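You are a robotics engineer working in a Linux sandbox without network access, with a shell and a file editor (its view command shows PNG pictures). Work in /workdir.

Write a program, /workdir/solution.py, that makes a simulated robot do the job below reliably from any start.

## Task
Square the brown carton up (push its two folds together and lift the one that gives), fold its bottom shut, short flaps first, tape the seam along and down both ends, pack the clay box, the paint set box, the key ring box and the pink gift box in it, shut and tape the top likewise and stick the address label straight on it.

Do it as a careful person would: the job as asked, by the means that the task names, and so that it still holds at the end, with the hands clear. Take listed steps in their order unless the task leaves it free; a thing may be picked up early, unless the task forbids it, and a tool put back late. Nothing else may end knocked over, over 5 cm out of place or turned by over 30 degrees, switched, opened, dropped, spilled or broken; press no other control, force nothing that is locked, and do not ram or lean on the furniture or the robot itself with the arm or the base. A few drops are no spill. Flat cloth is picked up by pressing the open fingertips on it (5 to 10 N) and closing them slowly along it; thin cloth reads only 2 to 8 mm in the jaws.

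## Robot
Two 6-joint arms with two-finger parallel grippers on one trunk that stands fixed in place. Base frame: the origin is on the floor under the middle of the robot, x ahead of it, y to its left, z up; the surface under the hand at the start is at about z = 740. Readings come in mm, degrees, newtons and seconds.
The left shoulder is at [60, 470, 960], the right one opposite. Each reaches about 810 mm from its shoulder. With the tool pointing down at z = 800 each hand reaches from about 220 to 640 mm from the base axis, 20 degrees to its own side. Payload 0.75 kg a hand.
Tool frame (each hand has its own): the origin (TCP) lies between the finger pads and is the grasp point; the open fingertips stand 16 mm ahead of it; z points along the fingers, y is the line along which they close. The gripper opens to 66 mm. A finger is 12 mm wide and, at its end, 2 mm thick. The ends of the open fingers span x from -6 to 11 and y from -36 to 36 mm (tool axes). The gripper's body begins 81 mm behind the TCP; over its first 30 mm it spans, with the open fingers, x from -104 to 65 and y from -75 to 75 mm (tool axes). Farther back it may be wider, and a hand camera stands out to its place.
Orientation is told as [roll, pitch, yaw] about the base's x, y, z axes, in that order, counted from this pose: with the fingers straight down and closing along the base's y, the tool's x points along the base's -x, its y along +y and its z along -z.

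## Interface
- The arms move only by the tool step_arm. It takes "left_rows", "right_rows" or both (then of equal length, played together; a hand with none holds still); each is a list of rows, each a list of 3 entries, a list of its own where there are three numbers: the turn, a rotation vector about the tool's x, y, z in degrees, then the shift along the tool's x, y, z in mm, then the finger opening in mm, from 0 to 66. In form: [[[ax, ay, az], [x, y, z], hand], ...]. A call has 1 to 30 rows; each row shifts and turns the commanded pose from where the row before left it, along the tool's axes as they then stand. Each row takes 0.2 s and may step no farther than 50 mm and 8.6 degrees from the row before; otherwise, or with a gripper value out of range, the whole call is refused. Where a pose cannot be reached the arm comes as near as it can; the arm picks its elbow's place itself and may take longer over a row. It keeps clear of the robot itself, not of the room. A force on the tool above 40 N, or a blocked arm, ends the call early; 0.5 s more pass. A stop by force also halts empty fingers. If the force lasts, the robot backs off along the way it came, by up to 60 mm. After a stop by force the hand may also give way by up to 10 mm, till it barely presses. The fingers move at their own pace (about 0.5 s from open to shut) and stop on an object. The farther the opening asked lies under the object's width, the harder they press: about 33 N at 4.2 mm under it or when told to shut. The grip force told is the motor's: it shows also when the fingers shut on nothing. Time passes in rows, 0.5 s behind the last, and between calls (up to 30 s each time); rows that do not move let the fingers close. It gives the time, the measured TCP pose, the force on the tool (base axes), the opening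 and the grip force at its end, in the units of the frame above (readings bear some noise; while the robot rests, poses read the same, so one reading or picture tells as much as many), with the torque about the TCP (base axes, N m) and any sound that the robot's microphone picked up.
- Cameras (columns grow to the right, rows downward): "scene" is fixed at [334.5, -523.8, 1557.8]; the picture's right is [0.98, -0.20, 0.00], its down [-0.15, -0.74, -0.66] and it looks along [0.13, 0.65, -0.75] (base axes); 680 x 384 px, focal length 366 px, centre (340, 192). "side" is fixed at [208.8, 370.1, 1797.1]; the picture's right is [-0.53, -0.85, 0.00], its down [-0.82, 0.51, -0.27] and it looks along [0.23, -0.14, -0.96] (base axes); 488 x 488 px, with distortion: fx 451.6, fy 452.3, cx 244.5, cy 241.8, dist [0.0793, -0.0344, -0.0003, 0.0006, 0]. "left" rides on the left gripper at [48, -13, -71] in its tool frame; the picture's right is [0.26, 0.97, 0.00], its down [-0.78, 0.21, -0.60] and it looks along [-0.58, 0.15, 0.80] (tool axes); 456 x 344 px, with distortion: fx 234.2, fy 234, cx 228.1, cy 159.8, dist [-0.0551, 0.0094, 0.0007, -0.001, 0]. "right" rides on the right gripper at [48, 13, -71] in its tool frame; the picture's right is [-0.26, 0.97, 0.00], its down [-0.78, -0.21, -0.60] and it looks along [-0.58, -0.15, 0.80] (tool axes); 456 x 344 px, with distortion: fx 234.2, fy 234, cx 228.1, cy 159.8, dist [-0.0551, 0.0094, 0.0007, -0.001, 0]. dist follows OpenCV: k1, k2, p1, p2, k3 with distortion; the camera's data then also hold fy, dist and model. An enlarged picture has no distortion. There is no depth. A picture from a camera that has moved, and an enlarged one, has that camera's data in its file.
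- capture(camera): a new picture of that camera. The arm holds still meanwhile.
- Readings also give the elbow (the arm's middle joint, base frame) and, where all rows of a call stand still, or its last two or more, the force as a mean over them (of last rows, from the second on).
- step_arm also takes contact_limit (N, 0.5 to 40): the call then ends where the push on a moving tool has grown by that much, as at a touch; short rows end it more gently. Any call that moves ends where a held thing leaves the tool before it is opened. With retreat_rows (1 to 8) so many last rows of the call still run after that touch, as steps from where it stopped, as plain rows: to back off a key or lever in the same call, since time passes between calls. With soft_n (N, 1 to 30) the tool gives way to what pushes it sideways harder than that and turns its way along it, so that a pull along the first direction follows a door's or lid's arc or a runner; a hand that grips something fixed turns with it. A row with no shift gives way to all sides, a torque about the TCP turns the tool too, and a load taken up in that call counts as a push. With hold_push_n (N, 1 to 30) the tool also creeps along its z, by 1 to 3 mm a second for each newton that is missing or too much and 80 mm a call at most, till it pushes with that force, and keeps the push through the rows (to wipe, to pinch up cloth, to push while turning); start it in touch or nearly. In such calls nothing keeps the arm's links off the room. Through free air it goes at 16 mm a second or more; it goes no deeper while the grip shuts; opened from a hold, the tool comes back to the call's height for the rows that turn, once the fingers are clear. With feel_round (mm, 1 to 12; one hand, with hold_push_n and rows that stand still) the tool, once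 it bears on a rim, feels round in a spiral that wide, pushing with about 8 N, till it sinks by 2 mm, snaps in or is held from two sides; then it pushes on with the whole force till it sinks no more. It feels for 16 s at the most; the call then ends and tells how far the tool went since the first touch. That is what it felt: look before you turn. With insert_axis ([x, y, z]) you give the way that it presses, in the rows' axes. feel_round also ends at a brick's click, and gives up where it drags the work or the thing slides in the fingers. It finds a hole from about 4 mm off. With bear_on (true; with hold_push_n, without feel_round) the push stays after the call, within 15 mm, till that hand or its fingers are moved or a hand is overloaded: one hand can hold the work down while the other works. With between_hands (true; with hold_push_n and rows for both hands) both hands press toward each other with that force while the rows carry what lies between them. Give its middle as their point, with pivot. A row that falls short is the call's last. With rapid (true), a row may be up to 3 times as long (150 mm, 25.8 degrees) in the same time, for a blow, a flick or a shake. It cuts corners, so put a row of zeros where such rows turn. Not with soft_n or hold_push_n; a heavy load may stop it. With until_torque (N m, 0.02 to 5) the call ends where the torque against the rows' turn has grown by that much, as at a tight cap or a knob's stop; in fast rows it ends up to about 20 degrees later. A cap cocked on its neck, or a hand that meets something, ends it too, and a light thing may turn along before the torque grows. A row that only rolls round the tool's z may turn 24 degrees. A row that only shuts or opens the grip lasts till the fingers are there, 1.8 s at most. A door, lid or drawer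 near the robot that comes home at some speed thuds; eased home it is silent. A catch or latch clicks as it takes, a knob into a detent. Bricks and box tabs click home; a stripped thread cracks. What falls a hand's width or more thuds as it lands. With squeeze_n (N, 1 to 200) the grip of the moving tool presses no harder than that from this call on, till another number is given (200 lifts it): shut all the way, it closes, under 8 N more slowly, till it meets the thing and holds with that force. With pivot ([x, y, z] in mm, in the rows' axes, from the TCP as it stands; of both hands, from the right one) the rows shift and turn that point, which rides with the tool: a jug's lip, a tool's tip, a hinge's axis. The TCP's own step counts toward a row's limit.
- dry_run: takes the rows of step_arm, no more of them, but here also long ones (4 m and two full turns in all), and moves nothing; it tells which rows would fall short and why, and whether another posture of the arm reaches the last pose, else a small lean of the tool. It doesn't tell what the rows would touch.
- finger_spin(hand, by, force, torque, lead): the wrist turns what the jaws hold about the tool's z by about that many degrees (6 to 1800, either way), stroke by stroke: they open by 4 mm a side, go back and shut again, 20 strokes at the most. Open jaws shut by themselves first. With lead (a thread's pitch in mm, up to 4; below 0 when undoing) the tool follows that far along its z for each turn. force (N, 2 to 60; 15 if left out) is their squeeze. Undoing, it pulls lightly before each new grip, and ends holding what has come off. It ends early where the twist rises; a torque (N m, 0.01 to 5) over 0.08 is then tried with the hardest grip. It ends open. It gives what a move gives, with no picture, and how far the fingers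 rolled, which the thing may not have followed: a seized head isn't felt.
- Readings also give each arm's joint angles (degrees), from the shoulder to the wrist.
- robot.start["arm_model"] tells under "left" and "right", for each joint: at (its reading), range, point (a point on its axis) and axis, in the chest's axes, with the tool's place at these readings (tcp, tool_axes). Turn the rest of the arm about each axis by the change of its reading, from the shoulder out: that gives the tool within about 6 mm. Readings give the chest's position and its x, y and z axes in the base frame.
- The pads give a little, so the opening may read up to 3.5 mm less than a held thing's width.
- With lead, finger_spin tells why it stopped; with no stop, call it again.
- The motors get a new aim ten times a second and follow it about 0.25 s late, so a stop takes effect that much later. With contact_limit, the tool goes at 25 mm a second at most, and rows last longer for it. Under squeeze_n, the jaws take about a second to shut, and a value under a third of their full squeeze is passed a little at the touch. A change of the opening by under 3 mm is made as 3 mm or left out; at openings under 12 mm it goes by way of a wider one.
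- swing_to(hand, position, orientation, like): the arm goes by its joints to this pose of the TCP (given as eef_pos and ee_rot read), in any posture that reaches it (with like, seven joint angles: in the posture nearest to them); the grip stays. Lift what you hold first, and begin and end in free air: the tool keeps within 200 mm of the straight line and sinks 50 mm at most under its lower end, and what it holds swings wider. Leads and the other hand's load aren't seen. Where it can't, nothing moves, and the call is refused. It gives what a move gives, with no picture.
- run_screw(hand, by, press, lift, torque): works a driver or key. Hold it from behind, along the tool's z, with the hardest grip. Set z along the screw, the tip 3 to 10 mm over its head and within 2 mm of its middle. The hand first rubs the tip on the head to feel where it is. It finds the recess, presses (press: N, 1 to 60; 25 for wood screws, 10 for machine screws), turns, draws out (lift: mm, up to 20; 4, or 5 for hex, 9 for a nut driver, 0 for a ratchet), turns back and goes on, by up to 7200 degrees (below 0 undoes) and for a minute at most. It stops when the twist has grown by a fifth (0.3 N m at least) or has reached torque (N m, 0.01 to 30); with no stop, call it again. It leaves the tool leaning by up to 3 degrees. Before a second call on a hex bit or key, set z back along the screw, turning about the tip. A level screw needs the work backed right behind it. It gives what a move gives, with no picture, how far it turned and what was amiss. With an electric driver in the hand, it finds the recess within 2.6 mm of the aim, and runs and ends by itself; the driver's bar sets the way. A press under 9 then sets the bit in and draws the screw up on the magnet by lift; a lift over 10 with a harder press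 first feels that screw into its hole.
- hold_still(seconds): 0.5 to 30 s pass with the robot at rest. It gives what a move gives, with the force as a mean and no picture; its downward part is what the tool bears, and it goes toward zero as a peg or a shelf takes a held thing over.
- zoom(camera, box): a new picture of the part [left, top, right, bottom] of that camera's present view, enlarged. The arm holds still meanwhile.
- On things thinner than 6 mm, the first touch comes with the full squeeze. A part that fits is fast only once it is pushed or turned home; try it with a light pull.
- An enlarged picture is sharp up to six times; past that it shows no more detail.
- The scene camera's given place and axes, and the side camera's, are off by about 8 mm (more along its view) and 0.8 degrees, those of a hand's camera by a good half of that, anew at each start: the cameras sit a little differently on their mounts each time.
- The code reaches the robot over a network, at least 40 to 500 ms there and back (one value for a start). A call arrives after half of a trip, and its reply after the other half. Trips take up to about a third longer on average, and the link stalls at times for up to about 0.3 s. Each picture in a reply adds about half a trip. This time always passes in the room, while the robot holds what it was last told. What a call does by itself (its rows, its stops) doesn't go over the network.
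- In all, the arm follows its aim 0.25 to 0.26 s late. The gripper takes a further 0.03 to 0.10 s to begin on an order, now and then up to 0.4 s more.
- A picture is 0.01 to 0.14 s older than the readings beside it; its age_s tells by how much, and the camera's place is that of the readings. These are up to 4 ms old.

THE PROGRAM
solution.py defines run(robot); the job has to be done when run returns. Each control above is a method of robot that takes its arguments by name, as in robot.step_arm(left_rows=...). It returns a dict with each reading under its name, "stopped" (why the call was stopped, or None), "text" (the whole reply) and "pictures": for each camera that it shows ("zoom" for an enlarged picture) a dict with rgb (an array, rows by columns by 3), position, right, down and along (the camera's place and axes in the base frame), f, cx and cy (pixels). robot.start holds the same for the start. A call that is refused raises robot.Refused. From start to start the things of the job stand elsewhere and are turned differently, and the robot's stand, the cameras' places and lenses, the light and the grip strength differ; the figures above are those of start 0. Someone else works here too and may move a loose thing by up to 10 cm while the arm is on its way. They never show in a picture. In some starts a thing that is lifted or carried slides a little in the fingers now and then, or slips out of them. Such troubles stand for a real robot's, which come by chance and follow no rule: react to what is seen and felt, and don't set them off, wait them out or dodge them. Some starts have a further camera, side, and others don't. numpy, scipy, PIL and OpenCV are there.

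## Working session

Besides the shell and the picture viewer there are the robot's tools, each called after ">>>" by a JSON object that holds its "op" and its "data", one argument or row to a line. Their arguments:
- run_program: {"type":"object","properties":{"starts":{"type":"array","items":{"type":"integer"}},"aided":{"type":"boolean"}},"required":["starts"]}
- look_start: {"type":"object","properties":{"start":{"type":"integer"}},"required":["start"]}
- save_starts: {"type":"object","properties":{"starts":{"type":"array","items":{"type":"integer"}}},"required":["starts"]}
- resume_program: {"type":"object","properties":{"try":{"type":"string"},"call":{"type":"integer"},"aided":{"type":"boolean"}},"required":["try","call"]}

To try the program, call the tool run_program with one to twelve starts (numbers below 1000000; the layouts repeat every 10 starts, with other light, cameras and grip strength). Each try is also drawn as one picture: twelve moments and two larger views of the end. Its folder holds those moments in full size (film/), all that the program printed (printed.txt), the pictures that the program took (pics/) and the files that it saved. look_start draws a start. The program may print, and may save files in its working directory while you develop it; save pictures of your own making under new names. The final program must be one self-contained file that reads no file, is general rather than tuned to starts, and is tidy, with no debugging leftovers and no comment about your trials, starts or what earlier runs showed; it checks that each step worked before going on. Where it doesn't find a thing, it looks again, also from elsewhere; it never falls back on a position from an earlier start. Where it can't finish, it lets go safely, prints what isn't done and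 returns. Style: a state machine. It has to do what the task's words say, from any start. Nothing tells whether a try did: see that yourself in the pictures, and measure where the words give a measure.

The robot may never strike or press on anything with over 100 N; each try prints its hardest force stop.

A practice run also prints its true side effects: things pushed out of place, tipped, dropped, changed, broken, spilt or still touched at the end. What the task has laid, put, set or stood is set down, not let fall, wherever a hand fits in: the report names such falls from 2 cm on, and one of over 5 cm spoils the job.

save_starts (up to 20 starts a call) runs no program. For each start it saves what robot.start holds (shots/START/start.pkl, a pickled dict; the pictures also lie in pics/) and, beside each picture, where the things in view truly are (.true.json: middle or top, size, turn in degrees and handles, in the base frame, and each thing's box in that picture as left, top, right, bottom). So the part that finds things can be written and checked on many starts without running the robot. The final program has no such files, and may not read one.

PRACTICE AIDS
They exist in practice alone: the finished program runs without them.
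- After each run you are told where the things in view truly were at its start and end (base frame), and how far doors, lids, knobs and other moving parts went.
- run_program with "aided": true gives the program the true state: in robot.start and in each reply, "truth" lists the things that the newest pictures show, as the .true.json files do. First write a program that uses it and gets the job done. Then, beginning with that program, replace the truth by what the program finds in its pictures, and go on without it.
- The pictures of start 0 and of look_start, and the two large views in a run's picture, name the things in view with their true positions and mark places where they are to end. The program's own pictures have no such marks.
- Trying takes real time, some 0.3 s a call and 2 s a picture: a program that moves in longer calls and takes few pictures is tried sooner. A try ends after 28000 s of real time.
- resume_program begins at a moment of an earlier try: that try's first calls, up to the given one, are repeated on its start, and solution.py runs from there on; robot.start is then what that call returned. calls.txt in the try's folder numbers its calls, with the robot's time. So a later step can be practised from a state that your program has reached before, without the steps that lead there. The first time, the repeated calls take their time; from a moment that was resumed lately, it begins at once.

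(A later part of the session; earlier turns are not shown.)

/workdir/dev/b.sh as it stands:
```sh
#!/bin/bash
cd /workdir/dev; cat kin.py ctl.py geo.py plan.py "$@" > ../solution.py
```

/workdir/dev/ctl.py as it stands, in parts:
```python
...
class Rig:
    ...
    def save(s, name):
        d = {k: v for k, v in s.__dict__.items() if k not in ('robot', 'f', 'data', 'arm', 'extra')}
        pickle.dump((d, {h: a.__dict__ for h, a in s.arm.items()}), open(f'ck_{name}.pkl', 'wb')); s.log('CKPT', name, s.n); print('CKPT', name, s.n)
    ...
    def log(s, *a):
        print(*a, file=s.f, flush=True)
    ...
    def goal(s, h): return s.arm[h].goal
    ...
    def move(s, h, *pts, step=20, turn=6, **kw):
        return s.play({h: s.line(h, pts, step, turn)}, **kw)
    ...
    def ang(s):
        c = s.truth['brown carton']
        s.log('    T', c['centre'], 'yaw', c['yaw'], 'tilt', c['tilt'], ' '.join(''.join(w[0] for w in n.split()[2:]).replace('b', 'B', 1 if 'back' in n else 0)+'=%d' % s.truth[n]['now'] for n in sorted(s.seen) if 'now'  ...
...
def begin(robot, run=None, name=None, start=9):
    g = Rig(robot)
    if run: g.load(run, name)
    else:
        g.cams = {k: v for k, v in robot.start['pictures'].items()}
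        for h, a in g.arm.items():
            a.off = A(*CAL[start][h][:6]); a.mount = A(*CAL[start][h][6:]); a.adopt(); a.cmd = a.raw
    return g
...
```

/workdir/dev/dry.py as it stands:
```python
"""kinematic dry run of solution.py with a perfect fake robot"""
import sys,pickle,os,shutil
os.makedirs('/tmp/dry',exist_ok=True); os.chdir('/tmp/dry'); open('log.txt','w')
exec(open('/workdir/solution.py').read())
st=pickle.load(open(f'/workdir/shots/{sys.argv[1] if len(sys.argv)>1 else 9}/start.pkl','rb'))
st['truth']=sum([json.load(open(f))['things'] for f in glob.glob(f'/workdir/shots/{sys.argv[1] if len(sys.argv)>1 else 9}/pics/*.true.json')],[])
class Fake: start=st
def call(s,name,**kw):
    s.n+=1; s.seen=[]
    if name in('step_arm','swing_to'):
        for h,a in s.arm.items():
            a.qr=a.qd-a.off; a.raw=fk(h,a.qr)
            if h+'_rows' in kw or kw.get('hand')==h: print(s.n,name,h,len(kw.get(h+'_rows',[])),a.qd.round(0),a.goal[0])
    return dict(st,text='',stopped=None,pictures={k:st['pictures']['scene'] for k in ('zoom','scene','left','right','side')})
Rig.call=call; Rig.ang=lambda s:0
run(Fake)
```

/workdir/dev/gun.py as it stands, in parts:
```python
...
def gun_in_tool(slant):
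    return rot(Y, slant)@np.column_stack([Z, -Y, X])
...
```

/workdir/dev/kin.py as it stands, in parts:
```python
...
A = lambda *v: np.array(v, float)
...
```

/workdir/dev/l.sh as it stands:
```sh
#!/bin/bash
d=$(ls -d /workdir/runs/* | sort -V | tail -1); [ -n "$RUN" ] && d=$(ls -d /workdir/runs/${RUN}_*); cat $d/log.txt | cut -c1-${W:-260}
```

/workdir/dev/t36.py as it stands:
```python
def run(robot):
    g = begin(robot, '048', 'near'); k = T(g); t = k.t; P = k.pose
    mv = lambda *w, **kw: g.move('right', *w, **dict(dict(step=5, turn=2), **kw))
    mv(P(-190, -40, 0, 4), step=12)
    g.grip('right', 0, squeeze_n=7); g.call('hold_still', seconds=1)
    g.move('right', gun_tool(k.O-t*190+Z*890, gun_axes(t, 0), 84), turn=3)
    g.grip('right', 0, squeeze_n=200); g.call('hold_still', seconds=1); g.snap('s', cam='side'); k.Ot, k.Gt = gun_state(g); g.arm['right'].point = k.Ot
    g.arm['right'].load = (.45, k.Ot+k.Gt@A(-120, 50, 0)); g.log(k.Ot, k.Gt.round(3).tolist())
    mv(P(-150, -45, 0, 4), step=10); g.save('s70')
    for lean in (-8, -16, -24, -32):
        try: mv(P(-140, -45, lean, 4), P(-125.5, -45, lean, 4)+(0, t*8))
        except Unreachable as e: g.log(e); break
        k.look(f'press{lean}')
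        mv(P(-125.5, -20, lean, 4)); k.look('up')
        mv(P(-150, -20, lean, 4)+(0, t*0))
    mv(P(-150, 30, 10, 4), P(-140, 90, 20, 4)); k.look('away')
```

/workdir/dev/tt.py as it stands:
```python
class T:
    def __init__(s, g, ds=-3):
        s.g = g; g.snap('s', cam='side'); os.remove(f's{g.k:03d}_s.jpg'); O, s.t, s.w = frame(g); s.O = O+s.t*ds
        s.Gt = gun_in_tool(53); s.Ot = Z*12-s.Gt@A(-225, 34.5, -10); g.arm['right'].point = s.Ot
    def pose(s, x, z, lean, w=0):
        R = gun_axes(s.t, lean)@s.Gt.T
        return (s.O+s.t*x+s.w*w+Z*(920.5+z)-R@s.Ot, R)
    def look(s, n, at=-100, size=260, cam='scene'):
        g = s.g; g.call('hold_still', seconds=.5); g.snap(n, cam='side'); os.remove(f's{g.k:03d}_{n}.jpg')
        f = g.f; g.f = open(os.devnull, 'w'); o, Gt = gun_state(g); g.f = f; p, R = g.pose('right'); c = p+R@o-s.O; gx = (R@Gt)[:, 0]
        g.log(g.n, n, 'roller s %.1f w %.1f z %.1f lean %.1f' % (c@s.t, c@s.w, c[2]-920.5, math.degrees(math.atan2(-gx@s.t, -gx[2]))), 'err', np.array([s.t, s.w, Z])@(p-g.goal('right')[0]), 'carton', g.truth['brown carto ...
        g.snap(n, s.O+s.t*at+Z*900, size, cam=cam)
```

>>> {"op": "resume_program", "data": {
  "try": "runs/048_start9",
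  "call": 201,
  "aided": true
}}

```text
start 9: the program crashed; ended at 317 s after 1 calls; force stops 0; side effects: carton back bottom is still touched; carton front bottom is still touched; ca gun is still touched; picture: runs/052_start9/film.png
truly, at the start (base frame, mm): brown carton middle [430.0, 100.0, 742.0], turned -90.0 degrees; clay box middle [344.0, 476.0, 765.0], turned 67.0 degrees; brown carton inside top [385.0, 100.0, 818.0], turned -90.0 degrees; paint set box middle [415.0, 441.0, 763.0], turned 60.0 degrees; key ring box middle [487.0, 406.0, 761.0], turned 70.0 degrees; pink gift box middle [559.0, 371.0, 767.0], turned 57.0 degrees; address label middle [469.0, -250.0, 815.0], turned -90.0 degrees; brown carton back bottom flap middle [341.0, -50.0, 751.0], turned to 0.0 degrees (shut 90.0, open 0.0); brown carton back wall middle [430.0, -50.0, 751.0], turned to 178.0 degrees (shut 90.0, open 0.0); brown carton front bottom flap middle [341.0, 100.0, 742.0], turned to 0.0 degrees (shut 90.0, open 0.0); brown carton left bottom flap middle [345.0, 135.0, 748.0], turned to 0.0 degrees (shut 90.0, open 0.0); order ware board middle [449.0, 419.0, 744.0], turned 64.0 degrees; brown carton left wall middle [430.0, 135.0, 748.0], turned to 2.0 degrees (shut 90.0, open 0.0); door lever middle [89.0, 671.0, 1021.0], turned to -0.0 degrees (shut 0.0, open 40.0); brown carton back top flap middle [519.0, -50.0, 751.0], turned to 0.0 degrees (shut 90.0, open 0.0); brown carton front top flap middle [519.0, 100.0, 742.0], turned to 0.0 degrees (shut 90.0, open 0.0)
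truly, at the end (base frame, mm): brown carton middle [386.0, -84.0, 866.0], turned -26.0 degrees; clay box middle [344.0, 476.0, 765.0], turned 67.0 degrees; brown carton inside top [419.0, -15.0, 911.0], turned -26.0 degrees; paint set box middle [415.0, 441.0, 763.0], turned 60.0 degrees; key ring box middle [487.0, 406.0, 761.0], turned 70.0 degrees; pink gift box middle [559.0, 371.0, 767.0], turned 57.0 degrees; address label middle [469.0, -250.0, 815.0], turned -90.0 degrees; brown carton left bottom flap middle [355.0, 14.0, 909.0], turned to 96.8 degrees (shut 90.0, open 0.0); brown carton front bottom flap middle [402.0, -50.0, 917.0], turned to 90.5 degrees (shut 90.0, open 0.0); brown carton back bottom flap middle [442.0, 17.0, 917.0], turned to 90.5 degrees (shut 90.0, open 0.0); brown carton left wall middle [321.0, 32.0, 866.0], turned to 87.4 degrees (shut 90.0, open 0.0); brown carton back wall middle [458.0, 51.0, 866.0], turned to 92.6 degrees (shut 90.0, open 0.0); red tape gun middle [594.0, -102.0, 1001.0], turned -153.0 degrees; brown carton right bottom flap middle [489.0, -47.0, 908.0], turned to 97.4 degrees (shut 90.0, open 0.0); brown carton left top flap middle [321.0, 32.0, 781.0], turned to -0.0 degrees (shut 90.0, open 0.0); brown carton right wall middle [523.0, -65.0, 866.0], turned to 87.4 degrees (shut 90.0, open 0.0)
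truly, parts that move: brown carton back bottom flap turns from 90 (shut) to 0 (open) degrees: 0 at the start, 0 to 90.5 on the way, 90.5 at the end; brown carton back wall turns from 90 (shut) to 0 (open) degrees: 178 at the start, 92.6 to 178 on the way, 92.6 at the end; brown carton front bottom flap turns from 90 (shut) to 0 (open) degrees: 0 at the start, 0 to 90.5 on the way, 90.5 at the end; brown carton left bottom flap turns from 90 (shut) to 0 (open) degrees: 0 at the start, 0 to 96.8 on the way, 96.8 at the end; brown carton left wall turns from 90 (shut) to 0 (open) degrees: 2 at the start, 2 to 87.4 on the way, 87.4 at the end; door lever turns from 0 (shut) to 40 (open) degrees: -0 at the start, -0 to -0 on the way, -0 at the end; brown carton back top flap turns from 90 (shut) to 0 (open) degrees: 0 at the start, 0 to 0 on the way, 0 at the end; brown carton front top flap turns from 90 (shut) to 0 (open) degrees: 0 at the start, 0 to 0 on the way, 0 at the end
Traceback (most recent call last):
  File "solution.py", line 402, in run
    mv(P(-190, -40, 0, 4), step=12)
    ~~^^^^^^^^^^^^^^^^^^^^^^^^^^^^^
  File "solution.py", line 401, in <lambda>
    mv = lambda *w, **kw: g.move('right', *w, **dict(dict(step=5, turn=2), **kw))
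                          ~~~~~~^^^^^^^^^^^^^^^^^^^^^^^^^^^^^^^^^^^^^^^^^^^^^^^^^
  File "solution.py", line 168, in move
    return s.play({h: s.line(h, pts, step, turn)}, **kw)
           ~~~~~~^^^^^^^^^^^^^^^^^^^^^^^^^^^^^^^^^^^^^^^
  File "solution.py", line 150, in play
    rows = {h+'_rows': [s.arm[h].row(*path[min(j, len(path)-1)]) for j in range(i, min(n, i+30))] for h, path in paths.items()}
                        ~~~~~~~~~~~~^^^^^^^^^^^^^^^^^^^^^^^^^^^^
  File "solution.py", line 105, in row
    q = s.solve(p, R)
  File "solution.py", line 99, in solve
    if not qs: raise Unreachable(f'{s.side} {p} {R[:,2]}')
               ^^^^^^^^^^^^^^^^^^^^^^^^^^^^^^^^^^^^^^^^^^^
<run_path>.Unreachable: right [ 626.1 -110.8 1112.7] [ 0.4  0.7 -0.6]
```

```bash
cd /workdir/dev; ./l.sh | cut -c1-200; python3 mos.py 4 400 's0*press*.jpg' 's0*away*'
```

```text
Traceback (most recent call last):
  File "/workdir/dev/mos.py", line 24, in <module>
    cv2.imwrite('/workdir/pics/m.png', np.vstack(rows)); print(run, len(ims), np.vstack(rows).shape)
                                       ~~~~~~~~~^^^^^^
ValueError: need at least one array to concatenate
```

View /workdir/pics/m.png

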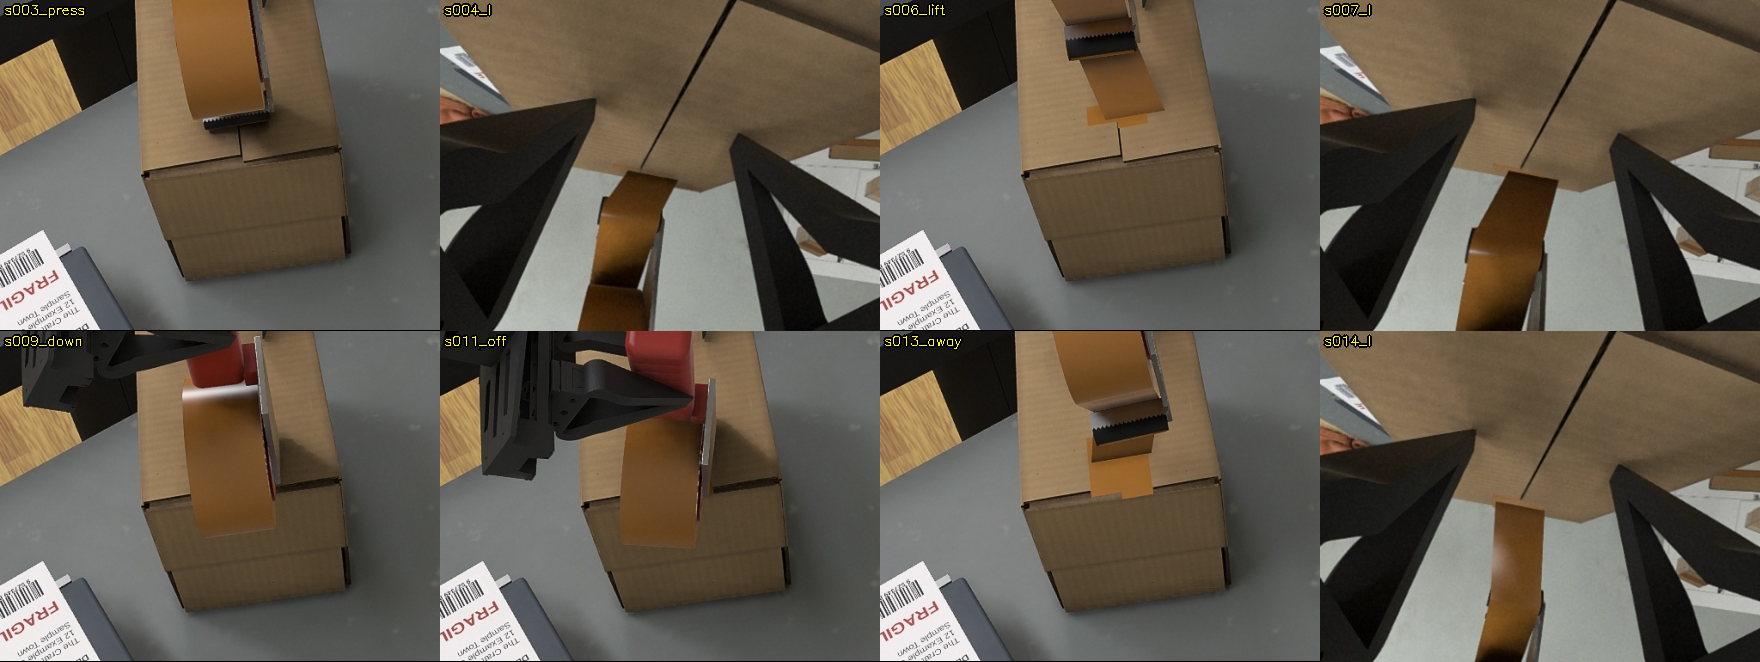

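```bash
cd /workdir/dev; sed -i "s/mv(P(-190, -40, 0, 4), step=12)/mv(P(-150, -55, 0, 4), P(-150, 20, 0, -90), P(-150, -20, 0, -130), step=12)/; s/gun_tool(k.O-t\*190+Z\*890/gun_tool(k.O-t*150-k.w*130+Z*905/; s/mv(P(-150, -45, 0, 4), step=10); g.save/k.Gt = k.Gt if 'DRY' not in os.environ else gun_in_tool(70); k.Ot = k.Ot if 'DRY' not in os.environ else Z*12-k.Gt@PIVOT; mv(P(-150, -45, 0, 4), step=10); g.save/" t36.py; sed -i "s/mv(P(-150, -55, 0, 4), P(-150, 20, 0, -90), P(-150, -20, 0, -130), step=12)/mv(P(-150, -55, 0, 4), P(-150, -20, 0, -130), step=12)/" t36.py; ./b.sh fold.py gun.py tt.py t36.py; DRY=1 python3 dry.py 9 | tail -22
```

```text
203 step_arm right 13 [ 16.  11.  77.  44.  59. -60.] [ 531.4 -213.7 1132.7]
204 step_arm right 2 [ 16.  11.  77.  44.  59. -60.] [ 531.4 -213.7 1132.7]
206 step_arm right 11 [  11.    8.  101.   96.   54. -109.] [ 526.8 -220.7 1131.3]
207 step_arm right 2 [  11.    8.  101.   96.   54. -109.] [ 526.8 -220.7 1131.3]
210 step_arm right 14 [ 24.  27.  69.  65.  41. -75.] [ 585.8  -99.7 1104.6]
CKPT s70 210
211 step_arm right 8 [ 23.  29.  66.  67.  45. -69.] [ 592.2 -102.8 1097.7]
215 step_arm right 5 [ 23.  29.  62.  63.  47. -63.] [ 592.2 -102.8 1122.7]
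219 step_arm right 5 [ 21.  33.  54.  62.  50. -61.] [ 614.2 -113.6 1122.7]
220 step_arm right 12 [ 20.  36.  57.  68.  52. -61.] [ 619.4 -116.1 1086.5]
224 step_arm right 5 [ 20.  36.  52.  64.  53. -55.] [ 619.4 -116.1 1111.5]
228 step_arm right 5 [ 18.  42.  42.  62.  57. -52.] [ 641.4 -126.8 1111.5]
229 step_arm right 12 [ 17.  44.  46.  68.  57. -53.] [ 645.  -128.6 1071.2]
233 step_arm right 5 [ 17.  44.  41.  65.  59. -47.] [ 645.  -128.6 1096.2]
237 step_arm right 5 [ 15.  54.  22.  62.  65. -39.] [ 667.  -139.3 1096.2]
238 step_arm right 30 [ 26.  24.  63.  55.  43. -64.] [ 570.6  -92.3 1163.2]
239 step_arm right 21 [ 36.  14.  63.  33.  37. -56.] [ 504.6  -60.1 1237.2]
```

>>> {"op": "resume_program", "data": {
  "try": "runs/048_start9",
  "call": 201,
  "aided": true
}}

```text
start 9: the program crashed; ended at 359 s after 35 calls; force stops 1, the hardest at 40 N; side effects: carton back bottom is still touched; carton front bottom is still touched; ca gun is still touched; picture: runs/053_start9/film.png
truly, at the start (base frame, mm): brown carton middle [430.0, 100.0, 742.0], turned -90.0 degrees; clay box middle [344.0, 476.0, 765.0], turned 67.0 degrees; brown carton inside top [385.0, 100.0, 818.0], turned -90.0 degrees; paint set box middle [415.0, 441.0, 763.0], turned 60.0 degrees; key ring box middle [487.0, 406.0, 761.0], turned 70.0 degrees; pink gift box middle [559.0, 371.0, 767.0], turned 57.0 degrees; address label middle [469.0, -250.0, 815.0], turned -90.0 degrees; brown carton back bottom flap middle [341.0, -50.0, 751.0], turned to 0.0 degrees (shut 90.0, open 0.0); brown carton back wall middle [430.0, -50.0, 751.0], turned to 178.0 degrees (shut 90.0, open 0.0); brown carton front bottom flap middle [341.0, 100.0, 742.0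], turned to 0.0 degrees (shut 90.0, open 0.0); brown carton left bottom flap middle [345.0, 135.0, 748.0], turned to 0.0 degrees (shut 90.0, open 0.0); order ware board middle [449.0, 419.0, 744.0], turned 64.0 degrees; brown carton left wall middle [430.0, 135.0, 748.0], turned to 2.0 degrees (shut 90.0, open 0.0); door lever middle [89.0, 671.0, 1021.0], turned to -0.0 degrees (shut 0.0, open 40.0); brown carton back top flap middle [519.0, -50.0, 751.0], turned to 0.0 degrees (shut 90.0, open 0.0); brown carton front top flap middle [519.0, 100.0, 742.0], turned to 0.0 degrees (shut 90.0, open 0.0)
truly, at the end (base frame, mm): brown carton middle [386.0, -85.0, 866.0], turned -26.0 degrees; clay box middle [344.0, 476.0, 765.0], turned 67.0 degrees; brown carton inside top [420.0, -16.0, 911.0], turned -26.0 degrees; paint set box middle [415.0, 441.0, 763.0], turned 60.0 degrees; key ring box middle [487.0, 406.0, 761.0], turned 70.0 degrees; pink gift box middle [559.0, 371.0, 767.0], turned 57.0 degrees; address label middle [469.0, -250.0, 815.0], turned -90.0 degrees; brown carton left bottom flap middle [355.0, 13.0, 909.0], turned to 96.8 degrees (shut 90.0, open 0.0); brown carton front bottom flap middle [403.0, -51.0, 921.0], turned to 84.7 degrees (shut 90.0, open 0.0); brown carton back bottom flap middle [442.0, 16.0, 920.0], turned to 85.0 degrees (shut 90.0, open 0.0); brown carton left wall middle [322.0, 31.0, 866.0], turned to 87.4 degrees (shut 90.0, open 0.0); red tape gun middle [632.0, -113.0, 979.0], turned 159.0 degrees; brown carton back wall middle [459.0, 50.0, 866.0], turned to 92.6 degrees (shut 90.0, open 0.0); brown carton right bottom flap middle [490.0, -48.0, 908.0], turned to 97.4 degrees (shut 90.0, open 0.0); brown carton left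 top flap middle [322.0, 32.0, 782.0], turned to -0.0 degrees (shut 90.0, open 0.0); brown carton right wall middle [523.0, -66.0, 866.0], turned to 87.4 degrees (shut 90.0, open 0.0)
truly, parts that move: brown carton back bottom flap turns from 90 (shut) to 0 (open) degrees: 0 at the start, 0 to 90.5 on the way, 85 at the end; brown carton back wall turns from 90 (shut) to 0 (open) degrees: 178 at the start, 92.6 to 178 on the way, 92.6 at the end; brown carton front bottom flap turns from 90 (shut) to 0 (open) degrees: 0 at the start, 0 to 90.5 on the way, 84.7 at the end; brown carton left bottom flap turns from 90 (shut) to 0 (open) degrees: 0 at the start, 0 to 96.8 on the way, 96.8 at the end; brown carton left wall turns from 90 (shut) to 0 (open) degrees: 2 at the start, 2 to 87.4 on the way, 87.4 at the end; door lever turns from 0 (shut) to 40 (open) degrees: -0 at the start, -0 to -0 on the way, -0 at the end; brown carton back top flap turns from 90 (shut) to 0 (open) degrees: 0 at the start, 0 to 0 on the way, 0 at the end; brown carton front top flap turns from 90 (shut) to 0 (open) degrees: 0 at the start, 0 to 0 on the way, 0 at the end
CKPT s70 210
Traceback (most recent call last):
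  File "solution.py", line 413, in run
    mv(P(-150, -20, lean, 4)+(0, t*0))
    ~~^^^^^^^^^^^^^^^^^^^^^^^^^^^^^^^^
  File "solution.py", line 401, in <lambda>
    mv = lambda *w, **kw: g.move('right', *w, **dict(dict(step=5, turn=2), **kw))
                          ~~~~~~^^^^^^^^^^^^^^^^^^^^^^^^^^^^^^^^^^^^^^^^^^^^^^^^^
  File "solution.py", line 168, in move
    return s.play({h: s.line(h, pts, step, turn)}, **kw)
           ~~~~~~^^^^^^^^^^^^^^^^^^^^^^^^^^^^^^^^^^^^^^^
  File "solution.py", line 150, in play
    rows = {h+'_rows': [s.arm[h].row(*path[min(j, len(path)-1)]) for j in range(i, min(n, i+30))] for h, path in paths.items()}
                        ~~~~~~~~~~~~^^^^^^^^^^^^^^^^^^^^^^^^^^^^
  File "solution.py", line 105, in row
    q = s.solve(p, R)
  File "solution.py", line 99, in solve
    if not qs: raise Unreachable(f'{s.side} {p} {R[:,2]}')
               ^^^^^^^^^^^^^^^^^^^^^^^^^^^^^^^^^^^^^^^^^^^
<run_path>.Unreachable: right [ 670.  -134.6 1097.9] [ 0.3  0.9 -0.3]
```

```bash
cd /workdir/dev; ./l.sh | cut -c1-200; python3 mos.py 4 400 's0*press*.jpg' 's0*away*'
```

```text
    gun slant 70.7 inplane -0.4 pivot in gun [-227.    33.4   -9.6] open 21.7 roller [ 517.5 -152.9  907.9] gz [-0.42, -0.88, -0.24] seen
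[217.2  34.8  77.9] [[0.944, 0.006, 0.331], [0.006, -1.0, 0.0], [0.331, 0.002, -0.944]]
CKPT s70 210
213 press-8 roller s -125.7 w 1.6 z -52.0 lean -5.9 err [ 6.6  2.4 -4.9] carton [386.0, -84.0, 866.0]
217 up roller s -127.4 w 3.7 z -27.2 lean -4.9 err [ 8.7  3.5 -3.4] carton [386.0, -84.0, 866.0]
222 press-16 roller s -127.4 w 2.4 z -54.7 lean -13.2 err [ 7.5  3.6 -4.9] carton [386.0, -84.0, 866.0]
226 up roller s -127.5 w 5.4 z -27.9 lean -12.4 err [10.   4.  -2.4] carton [386.0, -84.0, 866.0]
  STOPPED 229 stopped in row 12 (right hand): the force on the tool passed its limit at 40 N (the readings are from after the stop); the commanded pose is now the measured one
  NOTE 229 stops so far: 1, the hardest at 40 N
  NOTE 230 stops so far: 1, the hardest at 40 N
231 press-24 roller s -128.0 w -0.7 z -75.7 lean -22.0 err [-0.8 -0.7  0.4] carton [386.0, -85.0, 866.0]
  NOTE 233 stops so far: 1, the hardest at 40 N
  NOTE 234 stops so far: 1, the hardest at 40 N
235 up roller s -127.1 w 0.7 z -51.1 lean -24.1 err [ -3.    3.5 -30.2] carton [386.0, -85.0, 866.0]
/workdir/runs/053_start9 3 (300, 1600, 3)
```

```bash
cd /workdir/dev; RUN=049 python3 mos.py 3 560 's002*' 's003*' 's004*' 's006*' 's011*' 's012*'
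```

```text
/workdir/runs/049_start9 6 (1120, 1680, 3)
```

View /workdir/pics/m.png

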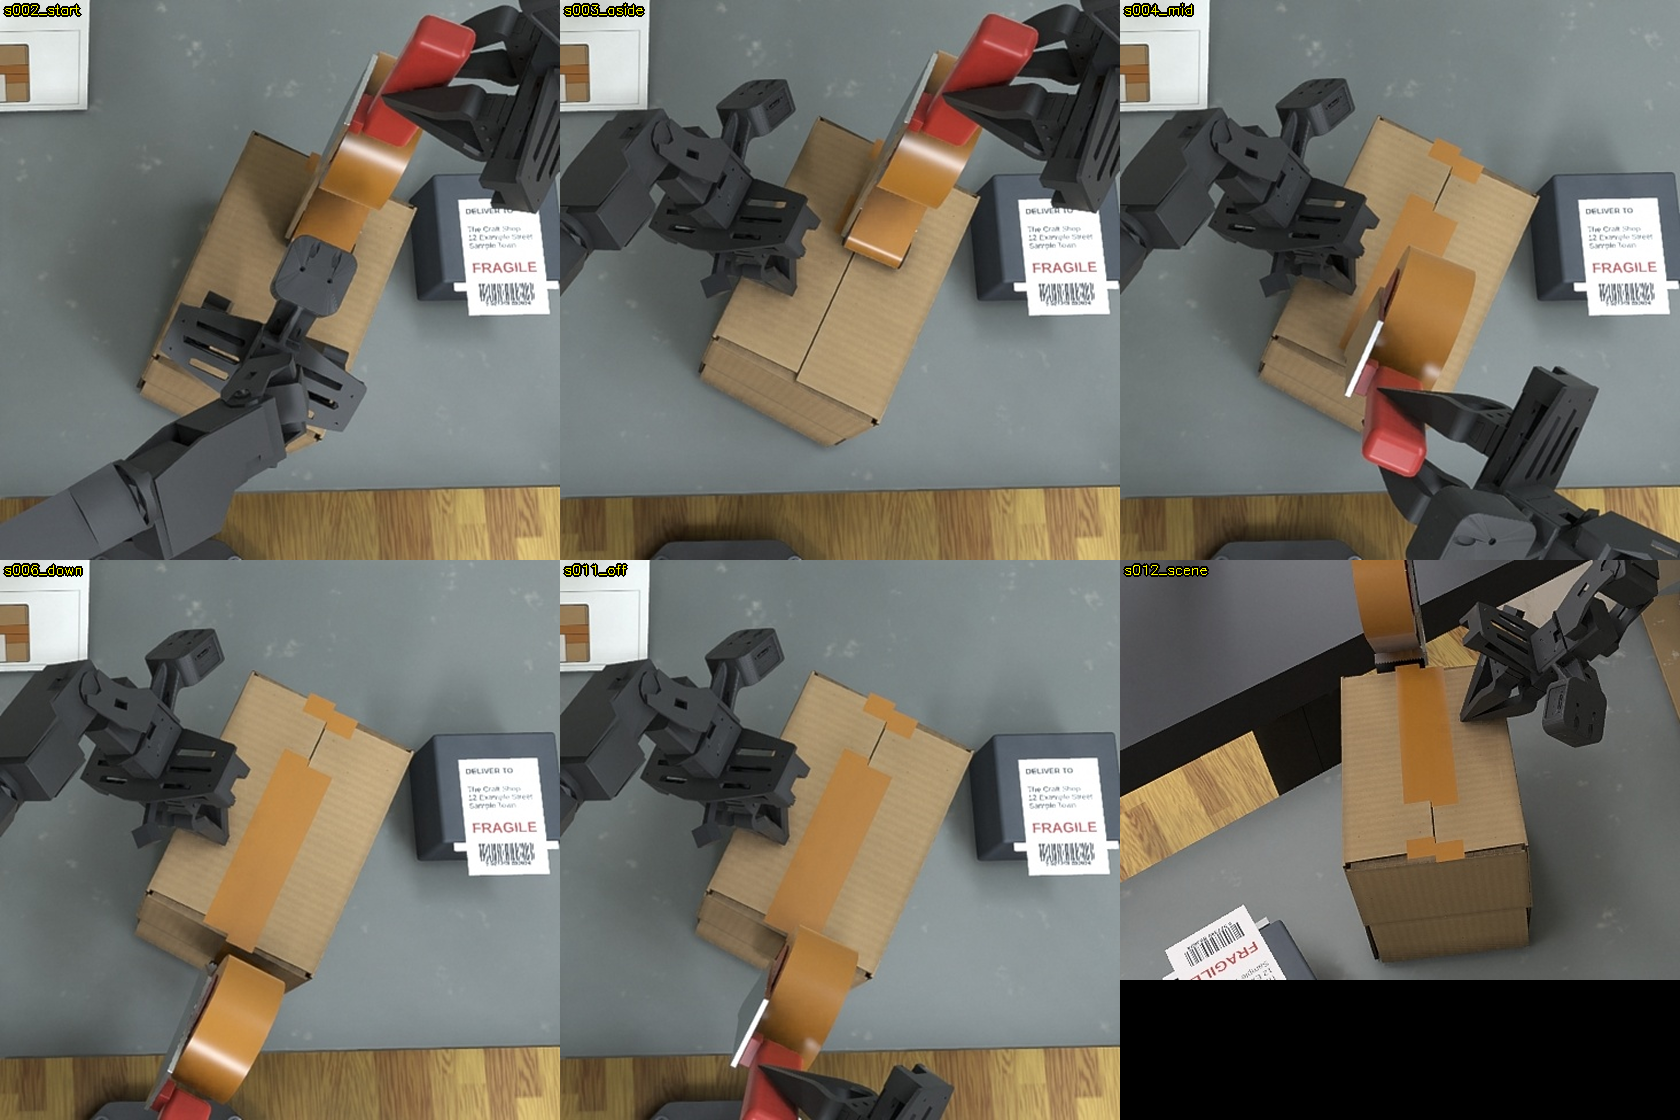

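```bash
cd /workdir/dev; cat > t37.py <<'E'
def run(robot):
    g = begin(robot, '053', 's70'); k = T(g); t = k.t; P = k.pose
    k.Gt = gun_in_tool(70.7); k.Ot = A(217.2, 34.8, 77.9); g.arm['right'].point = k.Ot
    mv = lambda *w, **kw: g.move('right', *w, **dict(dict(step=5, turn=2), **kw))
    mv(P(-150, 30, 0, 4), P(-112, 30, 0, 4), step=12); k.look('over')
    mv(P(-112, 12, 0, 4)+(0, -Z*4)); k.look('press')
    mv(P(-112, 35, 0, 4)+(0, t*0), P(-150, 30, 0, 4)); k.look('out')
    mv(P(-150, -22, -8, 4)); k.look('low')
    mv(P(-125.5, -22, -8, 4)+(0, t*6)); k.look('wall')
    mv(P(-125.5, -55, -8, 4)); k.look('down')
    mv(P(-150, -50, -8, 4)+(0, t*0), P(-150, 30, 10, 4), P(-120, 70, 30, 4)); k.look('away')
E
./b.sh fold.py gun.py tt.py t37.py; DRY=1 python3 dry.py 9 | tail -2
```

```text
236 step_arm right 30 [ 30.  21.  64.  50.  39. -65.] [ 552.9  -77.5 1183.8]
237 step_arm right 23 [ 45.   8.  79.  23.  22. -56.] [ 454.6  -29.5 1207.7]
```

>>> {"op": "resume_program", "data": {
  "try": "runs/053_start9",
  "call": 210,
  "aided": true
}}

```text
start 9: the program ran to its end; ended at 369 s after 30 calls; force stops 0; side effects: carton back bottom is still touched; carton front bottom is still touched; ca gun is still touched; picture: runs/054_start9/film.png
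truly, at the start (base frame, mm): brown carton middle [430.0, 100.0, 742.0], turned -90.0 degrees; clay box middle [344.0, 476.0, 765.0], turned 67.0 degrees; brown carton inside top [385.0, 100.0, 818.0], turned -90.0 degrees; paint set box middle [415.0, 441.0, 763.0], turned 60.0 degrees; key ring box middle [487.0, 406.0, 761.0], turned 70.0 degrees; pink gift box middle [559.0, 371.0, 767.0], turned 57.0 degrees; address label middle [469.0, -250.0, 815.0], turned -90.0 degrees; brown carton back bottom flap middle [341.0, -50.0, 751.0], turned to 0.0 degrees (shut 90.0, open 0.0); brown carton back wall middle [430.0, -50.0, 751.0], turned to 178.0 degrees (shut 90.0, open 0.0); brown carton front bottom flap middle [341.0, 100.0, 742.0], turned to 0.0 degrees (shut 90.0, open 0.0); brown carton left bottom flap middle [345.0, 135.0, 748.0], turned to 0.0 degrees (shut 90.0, open 0.0); order ware board middle [449.0, 419.0, 744.0], turned 64.0 degrees; brown carton left wall middle [430.0, 135.0, 748.0], turned to 2.0 degrees (shut 90.0, open 0.0); door lever middle [89.0, 671.0, 1021.0], turned to -0.0 degrees (shut 0.0, open 40.0); brown carton back top flap middle [519.0, -50.0, 751.0], turned to 0.0 degrees (shut 90.0, open 0.0); brown carton front top flap middle [519.0, 100.0, 742.0], turned to 0.0 degrees (shut 90.0, open 0.0)
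truly, at the end (base frame, mm): brown carton middle [386.0, -84.0, 866.0], turned -26.0 degrees; clay box middle [344.0, 476.0, 765.0], turned 67.0 degrees; brown carton inside top [419.0, -15.0, 911.0], turned -26.0 degrees; paint set box middle [415.0, 441.0, 763.0], turned 60.0 degrees; key ring box middle [487.0, 406.0, 761.0], turned 70.0 degrees; pink gift box middle [559.0, 371.0, 767.0], turned 57.0 degrees; address label middle [469.0, -250.0, 815.0], turned -90.0 degrees; brown carton left bottom flap middle [355.0, 14.0, 909.0], turned to 96.8 degrees (shut 90.0, open 0.0); brown carton front bottom flap middle [402.0, -50.0, 917.0], turned to 90.5 degrees (shut 90.0, open 0.0); brown carton back bottom flap middle [442.0, 17.0, 917.0], turned to 90.5 degrees (shut 90.0, open 0.0); brown carton left wall middle [321.0, 32.0, 866.0], turned to 87.4 degrees (shut 90.0, open 0.0); red tape gun middle [504.0, -52.0, 1132.0], turned -27.0 degrees; brown carton back wall middle [458.0, 51.0, 866.0], turned to 92.6 degrees (shut 90.0, open 0.0); brown carton right bottom flap middle [489.0, -47.0, 908.0], turned to 97.4 degrees (shut 90.0, open 0.0); brown carton left top flap middle [321.0, 32.0, 781.0], turned to -0.0 degrees (shut 90.0, open 0.0); brown carton right wall middle [523.0, -65.0, 866.0], turned to 87.4 degrees (shut 90.0, open 0.0)
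truly, parts that move: brown carton back bottom flap turns from 90 (shut) to 0 (open) degrees: 0 at the start, 0 to 90.5 on the way, 90.5 at the end; brown carton back wall turns from 90 (shut) to 0 (open) degrees: 178 at the start, 92.6 to 178 on the way, 92.6 at the end; brown carton front bottom flap turns from 90 (shut) to 0 (open) degrees: 0 at the start, 0 to 90.5 on the way, 90.5 at the end; brown carton left bottom flap turns from 90 (shut) to 0 (open) degrees: 0 at the start, 0 to 96.8 on the way, 96.8 at the end; brown carton left wall turns from 90 (shut) to 0 (open) degrees: 2 at the start, 2 to 87.4 on the way, 87.4 at the end; door lever turns from 0 (shut) to 40 (open) degrees: -0 at the start, -0 to -0 on the way, -0 at the end; brown carton back top flap turns from 90 (shut) to 0 (open) degrees: 0 at the start, 0 to 0 on the way, 0 at the end; brown carton front top flap turns from 90 (shut) to 0 (open) degrees: 0 at the start, 0 to 0 on the way, 0 at the end
```

```bash
cd /workdir/dev; ./l.sh | cut -c1-200; python3 mos.py 4 440 's0*.jpg'
```

```text
214 over roller s -109.2 w 2.4 z 24.5 lean -0.5 err [ 0.1  1.7 -5.5] carton [386.0, -84.0, 866.0]
218 press roller s -106.6 w 3.1 z 10.1 lean -1.2 err [-0.1  0.7 -3.6] carton [386.0, -84.0, 866.0]
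222 out roller s -144.4 w 3.1 z 30.7 lean -0.8 err [ 2.4  0.4 -0.2] carton [386.0, -84.0, 866.0]
226 low roller s -145.7 w 2.7 z -18.5 lean -8.1 err [4.3 0.1 3.3] carton [386.0, -84.0, 866.0]
  NOTE 228 heard: rip
230 wall roller s -126.5 w 4.0 z -28.1 lean -6.7 err [ 4.2  3.8 -4.6] carton [386.0, -84.0, 866.0]
234 down roller s -125.6 w 3.6 z -58.1 lean -6.7 err [ 5.   2.6 -2.1] carton [386.0, -84.0, 866.0]
  NOTE 236 heard: snap
239 away roller s -111.3 w 2.3 z 62.9 lean 28.2 err [ 0.7  1.8 -4.3] carton [386.0, -84.0, 866.0]
/workdir/runs/054_start9 7 (660, 1760, 3)
```

View /workdir/pics/m.png

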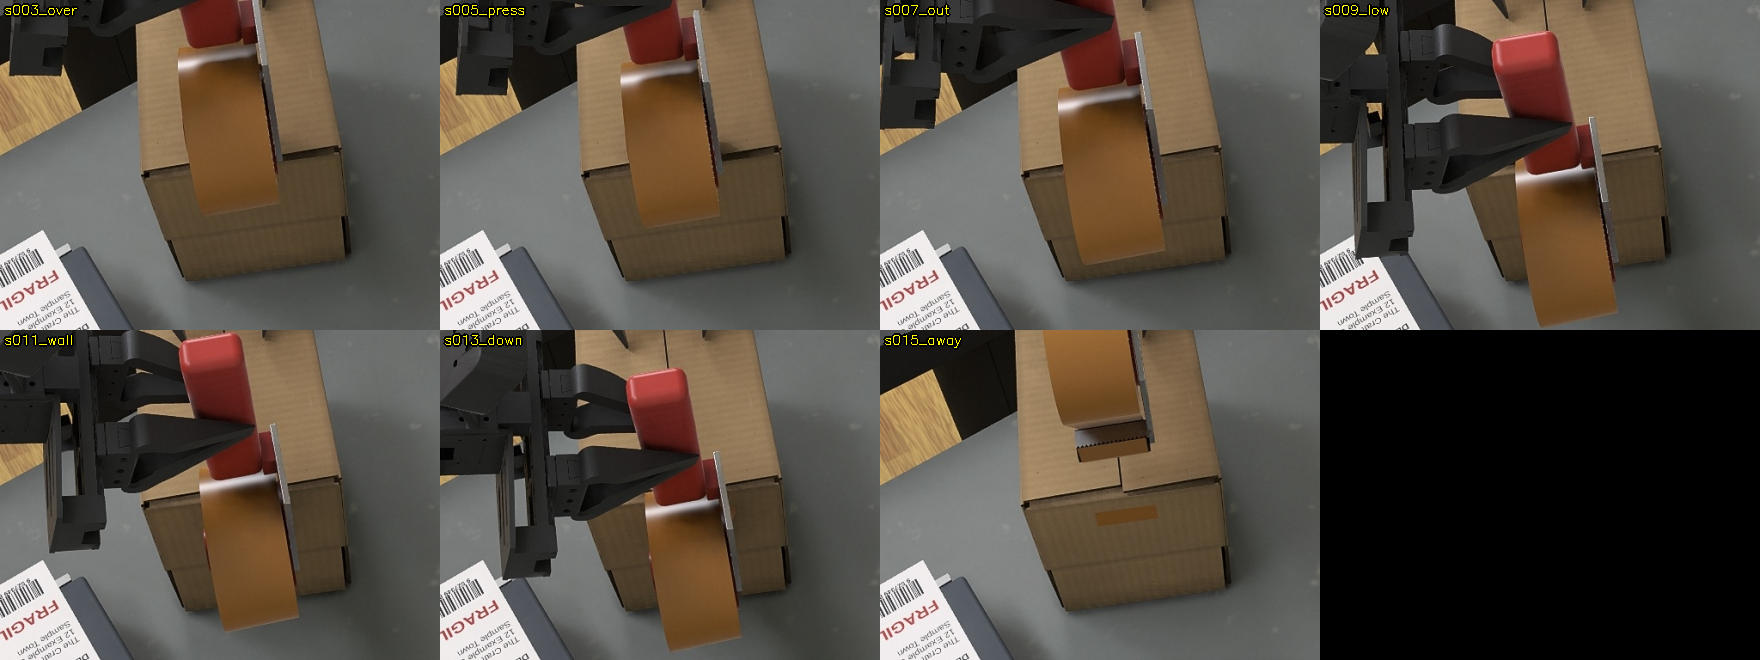

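```bash
cd /workdir/dev
cat > t38.py <<'E'
def run(robot):
    g = begin(robot, '053', 's70'); k = T(g); t = k.t; w = k.w; P = k.pose
    k.Gt = gun_in_tool(70.7); k.Ot = A(217.2, 34.8, 77.9); g.arm['right'].point = k.Ot
    mv = lambda *w, **kw: g.move('right', *w, **dict(dict(step=5, turn=2), **kw))
    def st(*w):
        mv(*w); p, R = g.pose('right'); c = p+R@k.Ot-k.O
        g.log(g.n, 's %.1f w %.1f z %.1f' % (c@t, c@k.w, c[2]-920.5))
    mv(P(-140, -62, -8, 4)); st(P(-125.5, -62, -8, 4)+(0, t*7))
    for z in range(-54, -5, 6): st(P(-125.5, z, -8, 4))
    mv(P(-135, -6, -8, 4)+(0, t*0), P(-135, 28, -4, 4), P(-114, 28, 0, 4)); st(P(-114, 12, 0, 4)+(0, -Z*7))
    for s in range(-108, -29, 6): st(P(s, 12, 0, 4))
    k.look('half')
    pL, RL = g.goal('left'); g.move('left', (pL, RL, 66, Z*0), (pL+Z*40,)); k.look('lift'); g.ang()
    g.move('left', (pL+Z*60+w*170,))
    g.save('half')
    for s in range(-24, 113, 8): st(P(s, 12, max(0, s+30)/3.5, 4))
    k.look('end', at=0, size=400); g.ang()
    g.save('end')
E
./b.sh fold.py gun.py tt.py t38.py; DRY=1 python3 dry.py 9 | tail -12
```

```text
254 step_arm right 4 [ 58.   5.  91.  -2.  13. -17.] [ 361.3   16.  1162.9]
255 step_arm right 4 [ 61.   4.  92. -18.  13.  -2.] [ 345.8   23.5 1161.2]
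256 step_arm right 4 [ 64.   4.  92. -33.  14.  12.] [ 330.5   31.  1159.2]
257 step_arm right 4 [ 67.   4.  93. -46.  15.  23.] [ 315.2   38.4 1156.8]
258 step_arm right 4 [ 70.   5.  93. -56.  17.  31.] [ 300.    45.8 1154.1]
259 step_arm right 4 [ 73.   5.  93. -64.  20.  37.] [ 284.9   53.2 1151. ]
260 step_arm right 4 [ 76.   6.  93. -69.  23.  41.] [ 270.    60.5 1147.5]
261 step_arm right 4 [ 78.   7.  93. -73.  25.  44.] [ 255.1   67.7 1143.7]
262 step_arm right 4 [ 81.   8.  92. -77.  28.  46.] [ 240.5   74.9 1139.6]
263 step_arm right 4 [ 83.  10.  92. -80.  31.  47.] [ 225.9   82.  1135.2]
264 step_arm right 4 [ 86.  11.  91. -82.  34.  48.] [ 211.5   89.  1130.4]
CKPT end 267
```

>>> {"op": "resume_program", "data": {
  "try": "runs/053_start9",
  "call": 210,
  "aided": true
}}

```text
start 9: the program ran to its end; ended at 400 s after 57 calls; force stops 0; side effects: ca gun is still touched; picture: runs/055_start9/film.png
truly, at the start (base frame, mm): brown carton middle [430.0, 100.0, 742.0], turned -90.0 degrees; clay box middle [344.0, 476.0, 765.0], turned 67.0 degrees; brown carton inside top [385.0, 100.0, 818.0], turned -90.0 degrees; paint set box middle [415.0, 441.0, 763.0], turned 60.0 degrees; key ring box middle [487.0, 406.0, 761.0], turned 70.0 degrees; pink gift box middle [559.0, 371.0, 767.0], turned 57.0 degrees; address label middle [469.0, -250.0, 815.0], turned -90.0 degrees; brown carton back bottom flap middle [341.0, -50.0, 751.0], turned to 0.0 degrees (shut 90.0, open 0.0); brown carton back wall middle [430.0, -50.0, 751.0], turned to 178.0 degrees (shut 90.0, open 0.0); brown carton front bottom flap middle [341.0, 100.0, 742.0], turned to 0.0 degrees (shut 90.0, open 0.0); brown carton left bottom flap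 middle [345.0, 135.0, 748.0], turned to 0.0 degrees (shut 90.0, open 0.0); order ware board middle [449.0, 419.0, 744.0], turned 64.0 degrees; brown carton left wall middle [430.0, 135.0, 748.0], turned to 2.0 degrees (shut 90.0, open 0.0); door lever middle [89.0, 671.0, 1021.0], turned to -0.0 degrees (shut 0.0, open 40.0); brown carton back top flap middle [519.0, -50.0, 751.0], turned to 0.0 degrees (shut 90.0, open 0.0); brown carton front top flap middle [519.0, 100.0, 742.0], turned to 0.0 degrees (shut 90.0, open 0.0)
truly, at the end (base frame, mm): brown carton middle [386.0, -84.0, 866.0], turned -26.0 degrees; clay box middle [344.0, 476.0, 765.0], turned 67.0 degrees; brown carton inside top [419.0, -15.0, 911.0], turned -26.0 degrees; paint set box middle [415.0, 441.0, 763.0], turned 60.0 degrees; key ring box middle [487.0, 406.0, 761.0], turned 70.0 degrees; pink gift box middle [559.0, 371.0, 767.0], turned 57.0 degrees; address label middle [469.0, -250.0, 815.0], turned -90.0 degrees; red tape gun middle [275.0, 53.0, 1070.0], turned -27.0 degrees; brown carton back bottom flap middle [442.0, 17.0, 917.0], turned to 90.5 degrees (shut 90.0, open 0.0); brown carton back wall middle [458.0, 52.0, 866.0], turned to 92.6 degrees (shut 90.0, open 0.0); brown carton left bottom flap middle [355.0, 15.0, 909.0], turned to 96.7 degrees (shut 90.0, open 0.0); brown carton left wall middle [321.0, 33.0, 866.0], turned to 87.4 degrees (shut 90.0, open 0.0); brown carton right bottom flap middle [489.0, -47.0, 908.0], turned to 97.4 degrees (shut 90.0, open 0.0); brown carton front bottom flap middle [402.0, -49.0, 917.0], turned to 90.3 degrees (shut 90.0, open 0.0); brown carton back top flap middle [458.0, 51.0, 778.0], turned to 0.4 degrees (shut 90.0, open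 0.0); brown carton right wall middle [523.0, -65.0, 866.0], turned to 87.4 degrees (shut 90.0, open 0.0)
truly, parts that move: brown carton back bottom flap turns from 90 (shut) to 0 (open) degrees: 0 at the start, 0 to 90.5 on the way, 90.5 at the end; brown carton back wall turns from 90 (shut) to 0 (open) degrees: 178 at the start, 92.6 to 178 on the way, 92.6 at the end; brown carton front bottom flap turns from 90 (shut) to 0 (open) degrees: 0 at the start, 0 to 90.5 on the way, 90.3 at the end; brown carton left bottom flap turns from 90 (shut) to 0 (open) degrees: 0 at the start, 0 to 96.8 on the way, 96.7 at the end; brown carton left wall turns from 90 (shut) to 0 (open) degrees: 2 at the start, 2 to 87.4 on the way, 87.4 at the end; door lever turns from 0 (shut) to 40 (open) degrees: -0 at the start, -0 to -0 on the way, -0 at the end; brown carton back top flap turns from 90 (shut) to 0 (open) degrees: 0 at the start, 0 to 0.4 on the way, 0.4 at the end; brown carton front top flap turns from 90 (shut) to 0 (open) degrees: 0 at the start, 0 to 0 on the way, 0 at the end
CKPT half 246
CKPT end 267
```

```bash
cd /workdir/dev; ./l.sh | cut -c1-200 | sed 's/  NOTE//' | tr '\n' '|'; python3 mos.py 3 520 's0*.jpg'
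```

```text
213 s -125.0 w 3.5 z -68.1|214 s -123.9 w 3.3 z -62.1|215 s -124.1 w 3.9 z -56.2|216 s -124.1 w 3.7 z -49.8|217 s -123.8 w 3.6 z -43.2|218 s -123.5 w 2.8 z -39.0|219 s -123.7 w 2.7 z -32.5|220 s -123.3 w 3.2 z -25.3|221 s -124.0 w 3.0 z -19.3|222 s -123.8 w 2.9 z -12.4| 224 heard: rip|224 s -110.9 w 2.8 z 9.9|225 s -110.1 w 0.7 z 10.1|226 s -100.9 w 1.9 z 10.7|227 s -95.9 w 1.6 z 10.6|228 s -89.3 w 0.9 z 9.5| 229 heard: rip|229 s -83.8 w 1.3 z 10.2|230 s -78.7 w 1.0 z 10.2|231 s -72.6 w 1.8 z 9.9| 232 heard: rip|232 s -66.5 w 1.1 z 10.0|233 s -61.6 w 0.8 z 10.2|234 s -54.2 w 0.4 z 9.5| 235 heard: rip|235 s -48.2 w 0.2 z 9.7|236 s -42.2 w -0.1 z 10.2|237 s -33.8 w 1.5 z 9.6| 238 heard: rip|238 s -28.1 w 2.1 z 10.7|240 half roller s -27.6 w 1.6 z 9.7 lean -0.8 err [-1.7 -1.1 -2.8] carton [386.0, -84.0, 866.0]|244 lift roller s -27.6 w 1.6 z 9.7 lean -0.8 err [-0.8 -1.1 -2.4] carton [386.0, -84.0, 866.0]|    T [386.0, -84.0, 866.0] yaw -26.0 tilt 90 Bbf=90 Bw=92 fbf=90 lbf=96 ltf=0 lw=87 rbf=97 rw=87|CKPT half 246|247 s -20.2 w 2.0 z 10.3| 248 heard: rip|248 s -13.4 w 1.3 z 9.6|249 s -5.3 w 1.5 z 10.1|250 s 3.4 w 0.6 z 10.5| 251 heard: rip|251 s 9.3 w 1.5 z 9.3|252 s 18.8 w 1.4 z 10.0| 253 heard: rip|253 s 25.5 w 0.4 z 10.2|254 s 30.8 w 0.2 z 10.2|255 s 38.2 w -0.3 z 10.2| 256 heard: rip|256 s 45.0 w -1.4 z 10.0| 257 heard: rip|257 s 58.1 w -0.0 z 9.9| 258 heard: rip|258 s 59.2 w 0.9 z 9.9|259 s 67.5 w -0.5 z 10.6|260 s 74.9 w -0.3 z 10.5| 261 heard: rip|261 s 83.3 w 0.2 z 10.2|262 s 93.9 w 1.1 z 10.2| 263 heard: rip|263 s 98.3 w -1.7 z 9.5|264 s 107.5 w -1.7 z 9.3|266 end roller s 105.5 w -4.4 z 10.6 lean 42.1 err [-2.3 -1.  -4.1] carton [386.0, -84.0, 866.0]|    T [386.0, -84.0, 866.0] yaw -26.0 tilt 90 Bbf=90 Btf=0 Bw=92 fbf=90 lbf=96 lw=87 rbf=97 rw=87|CKPT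 end 267|/workdir/runs/055_start9 3 (390, 1560, 3)
```

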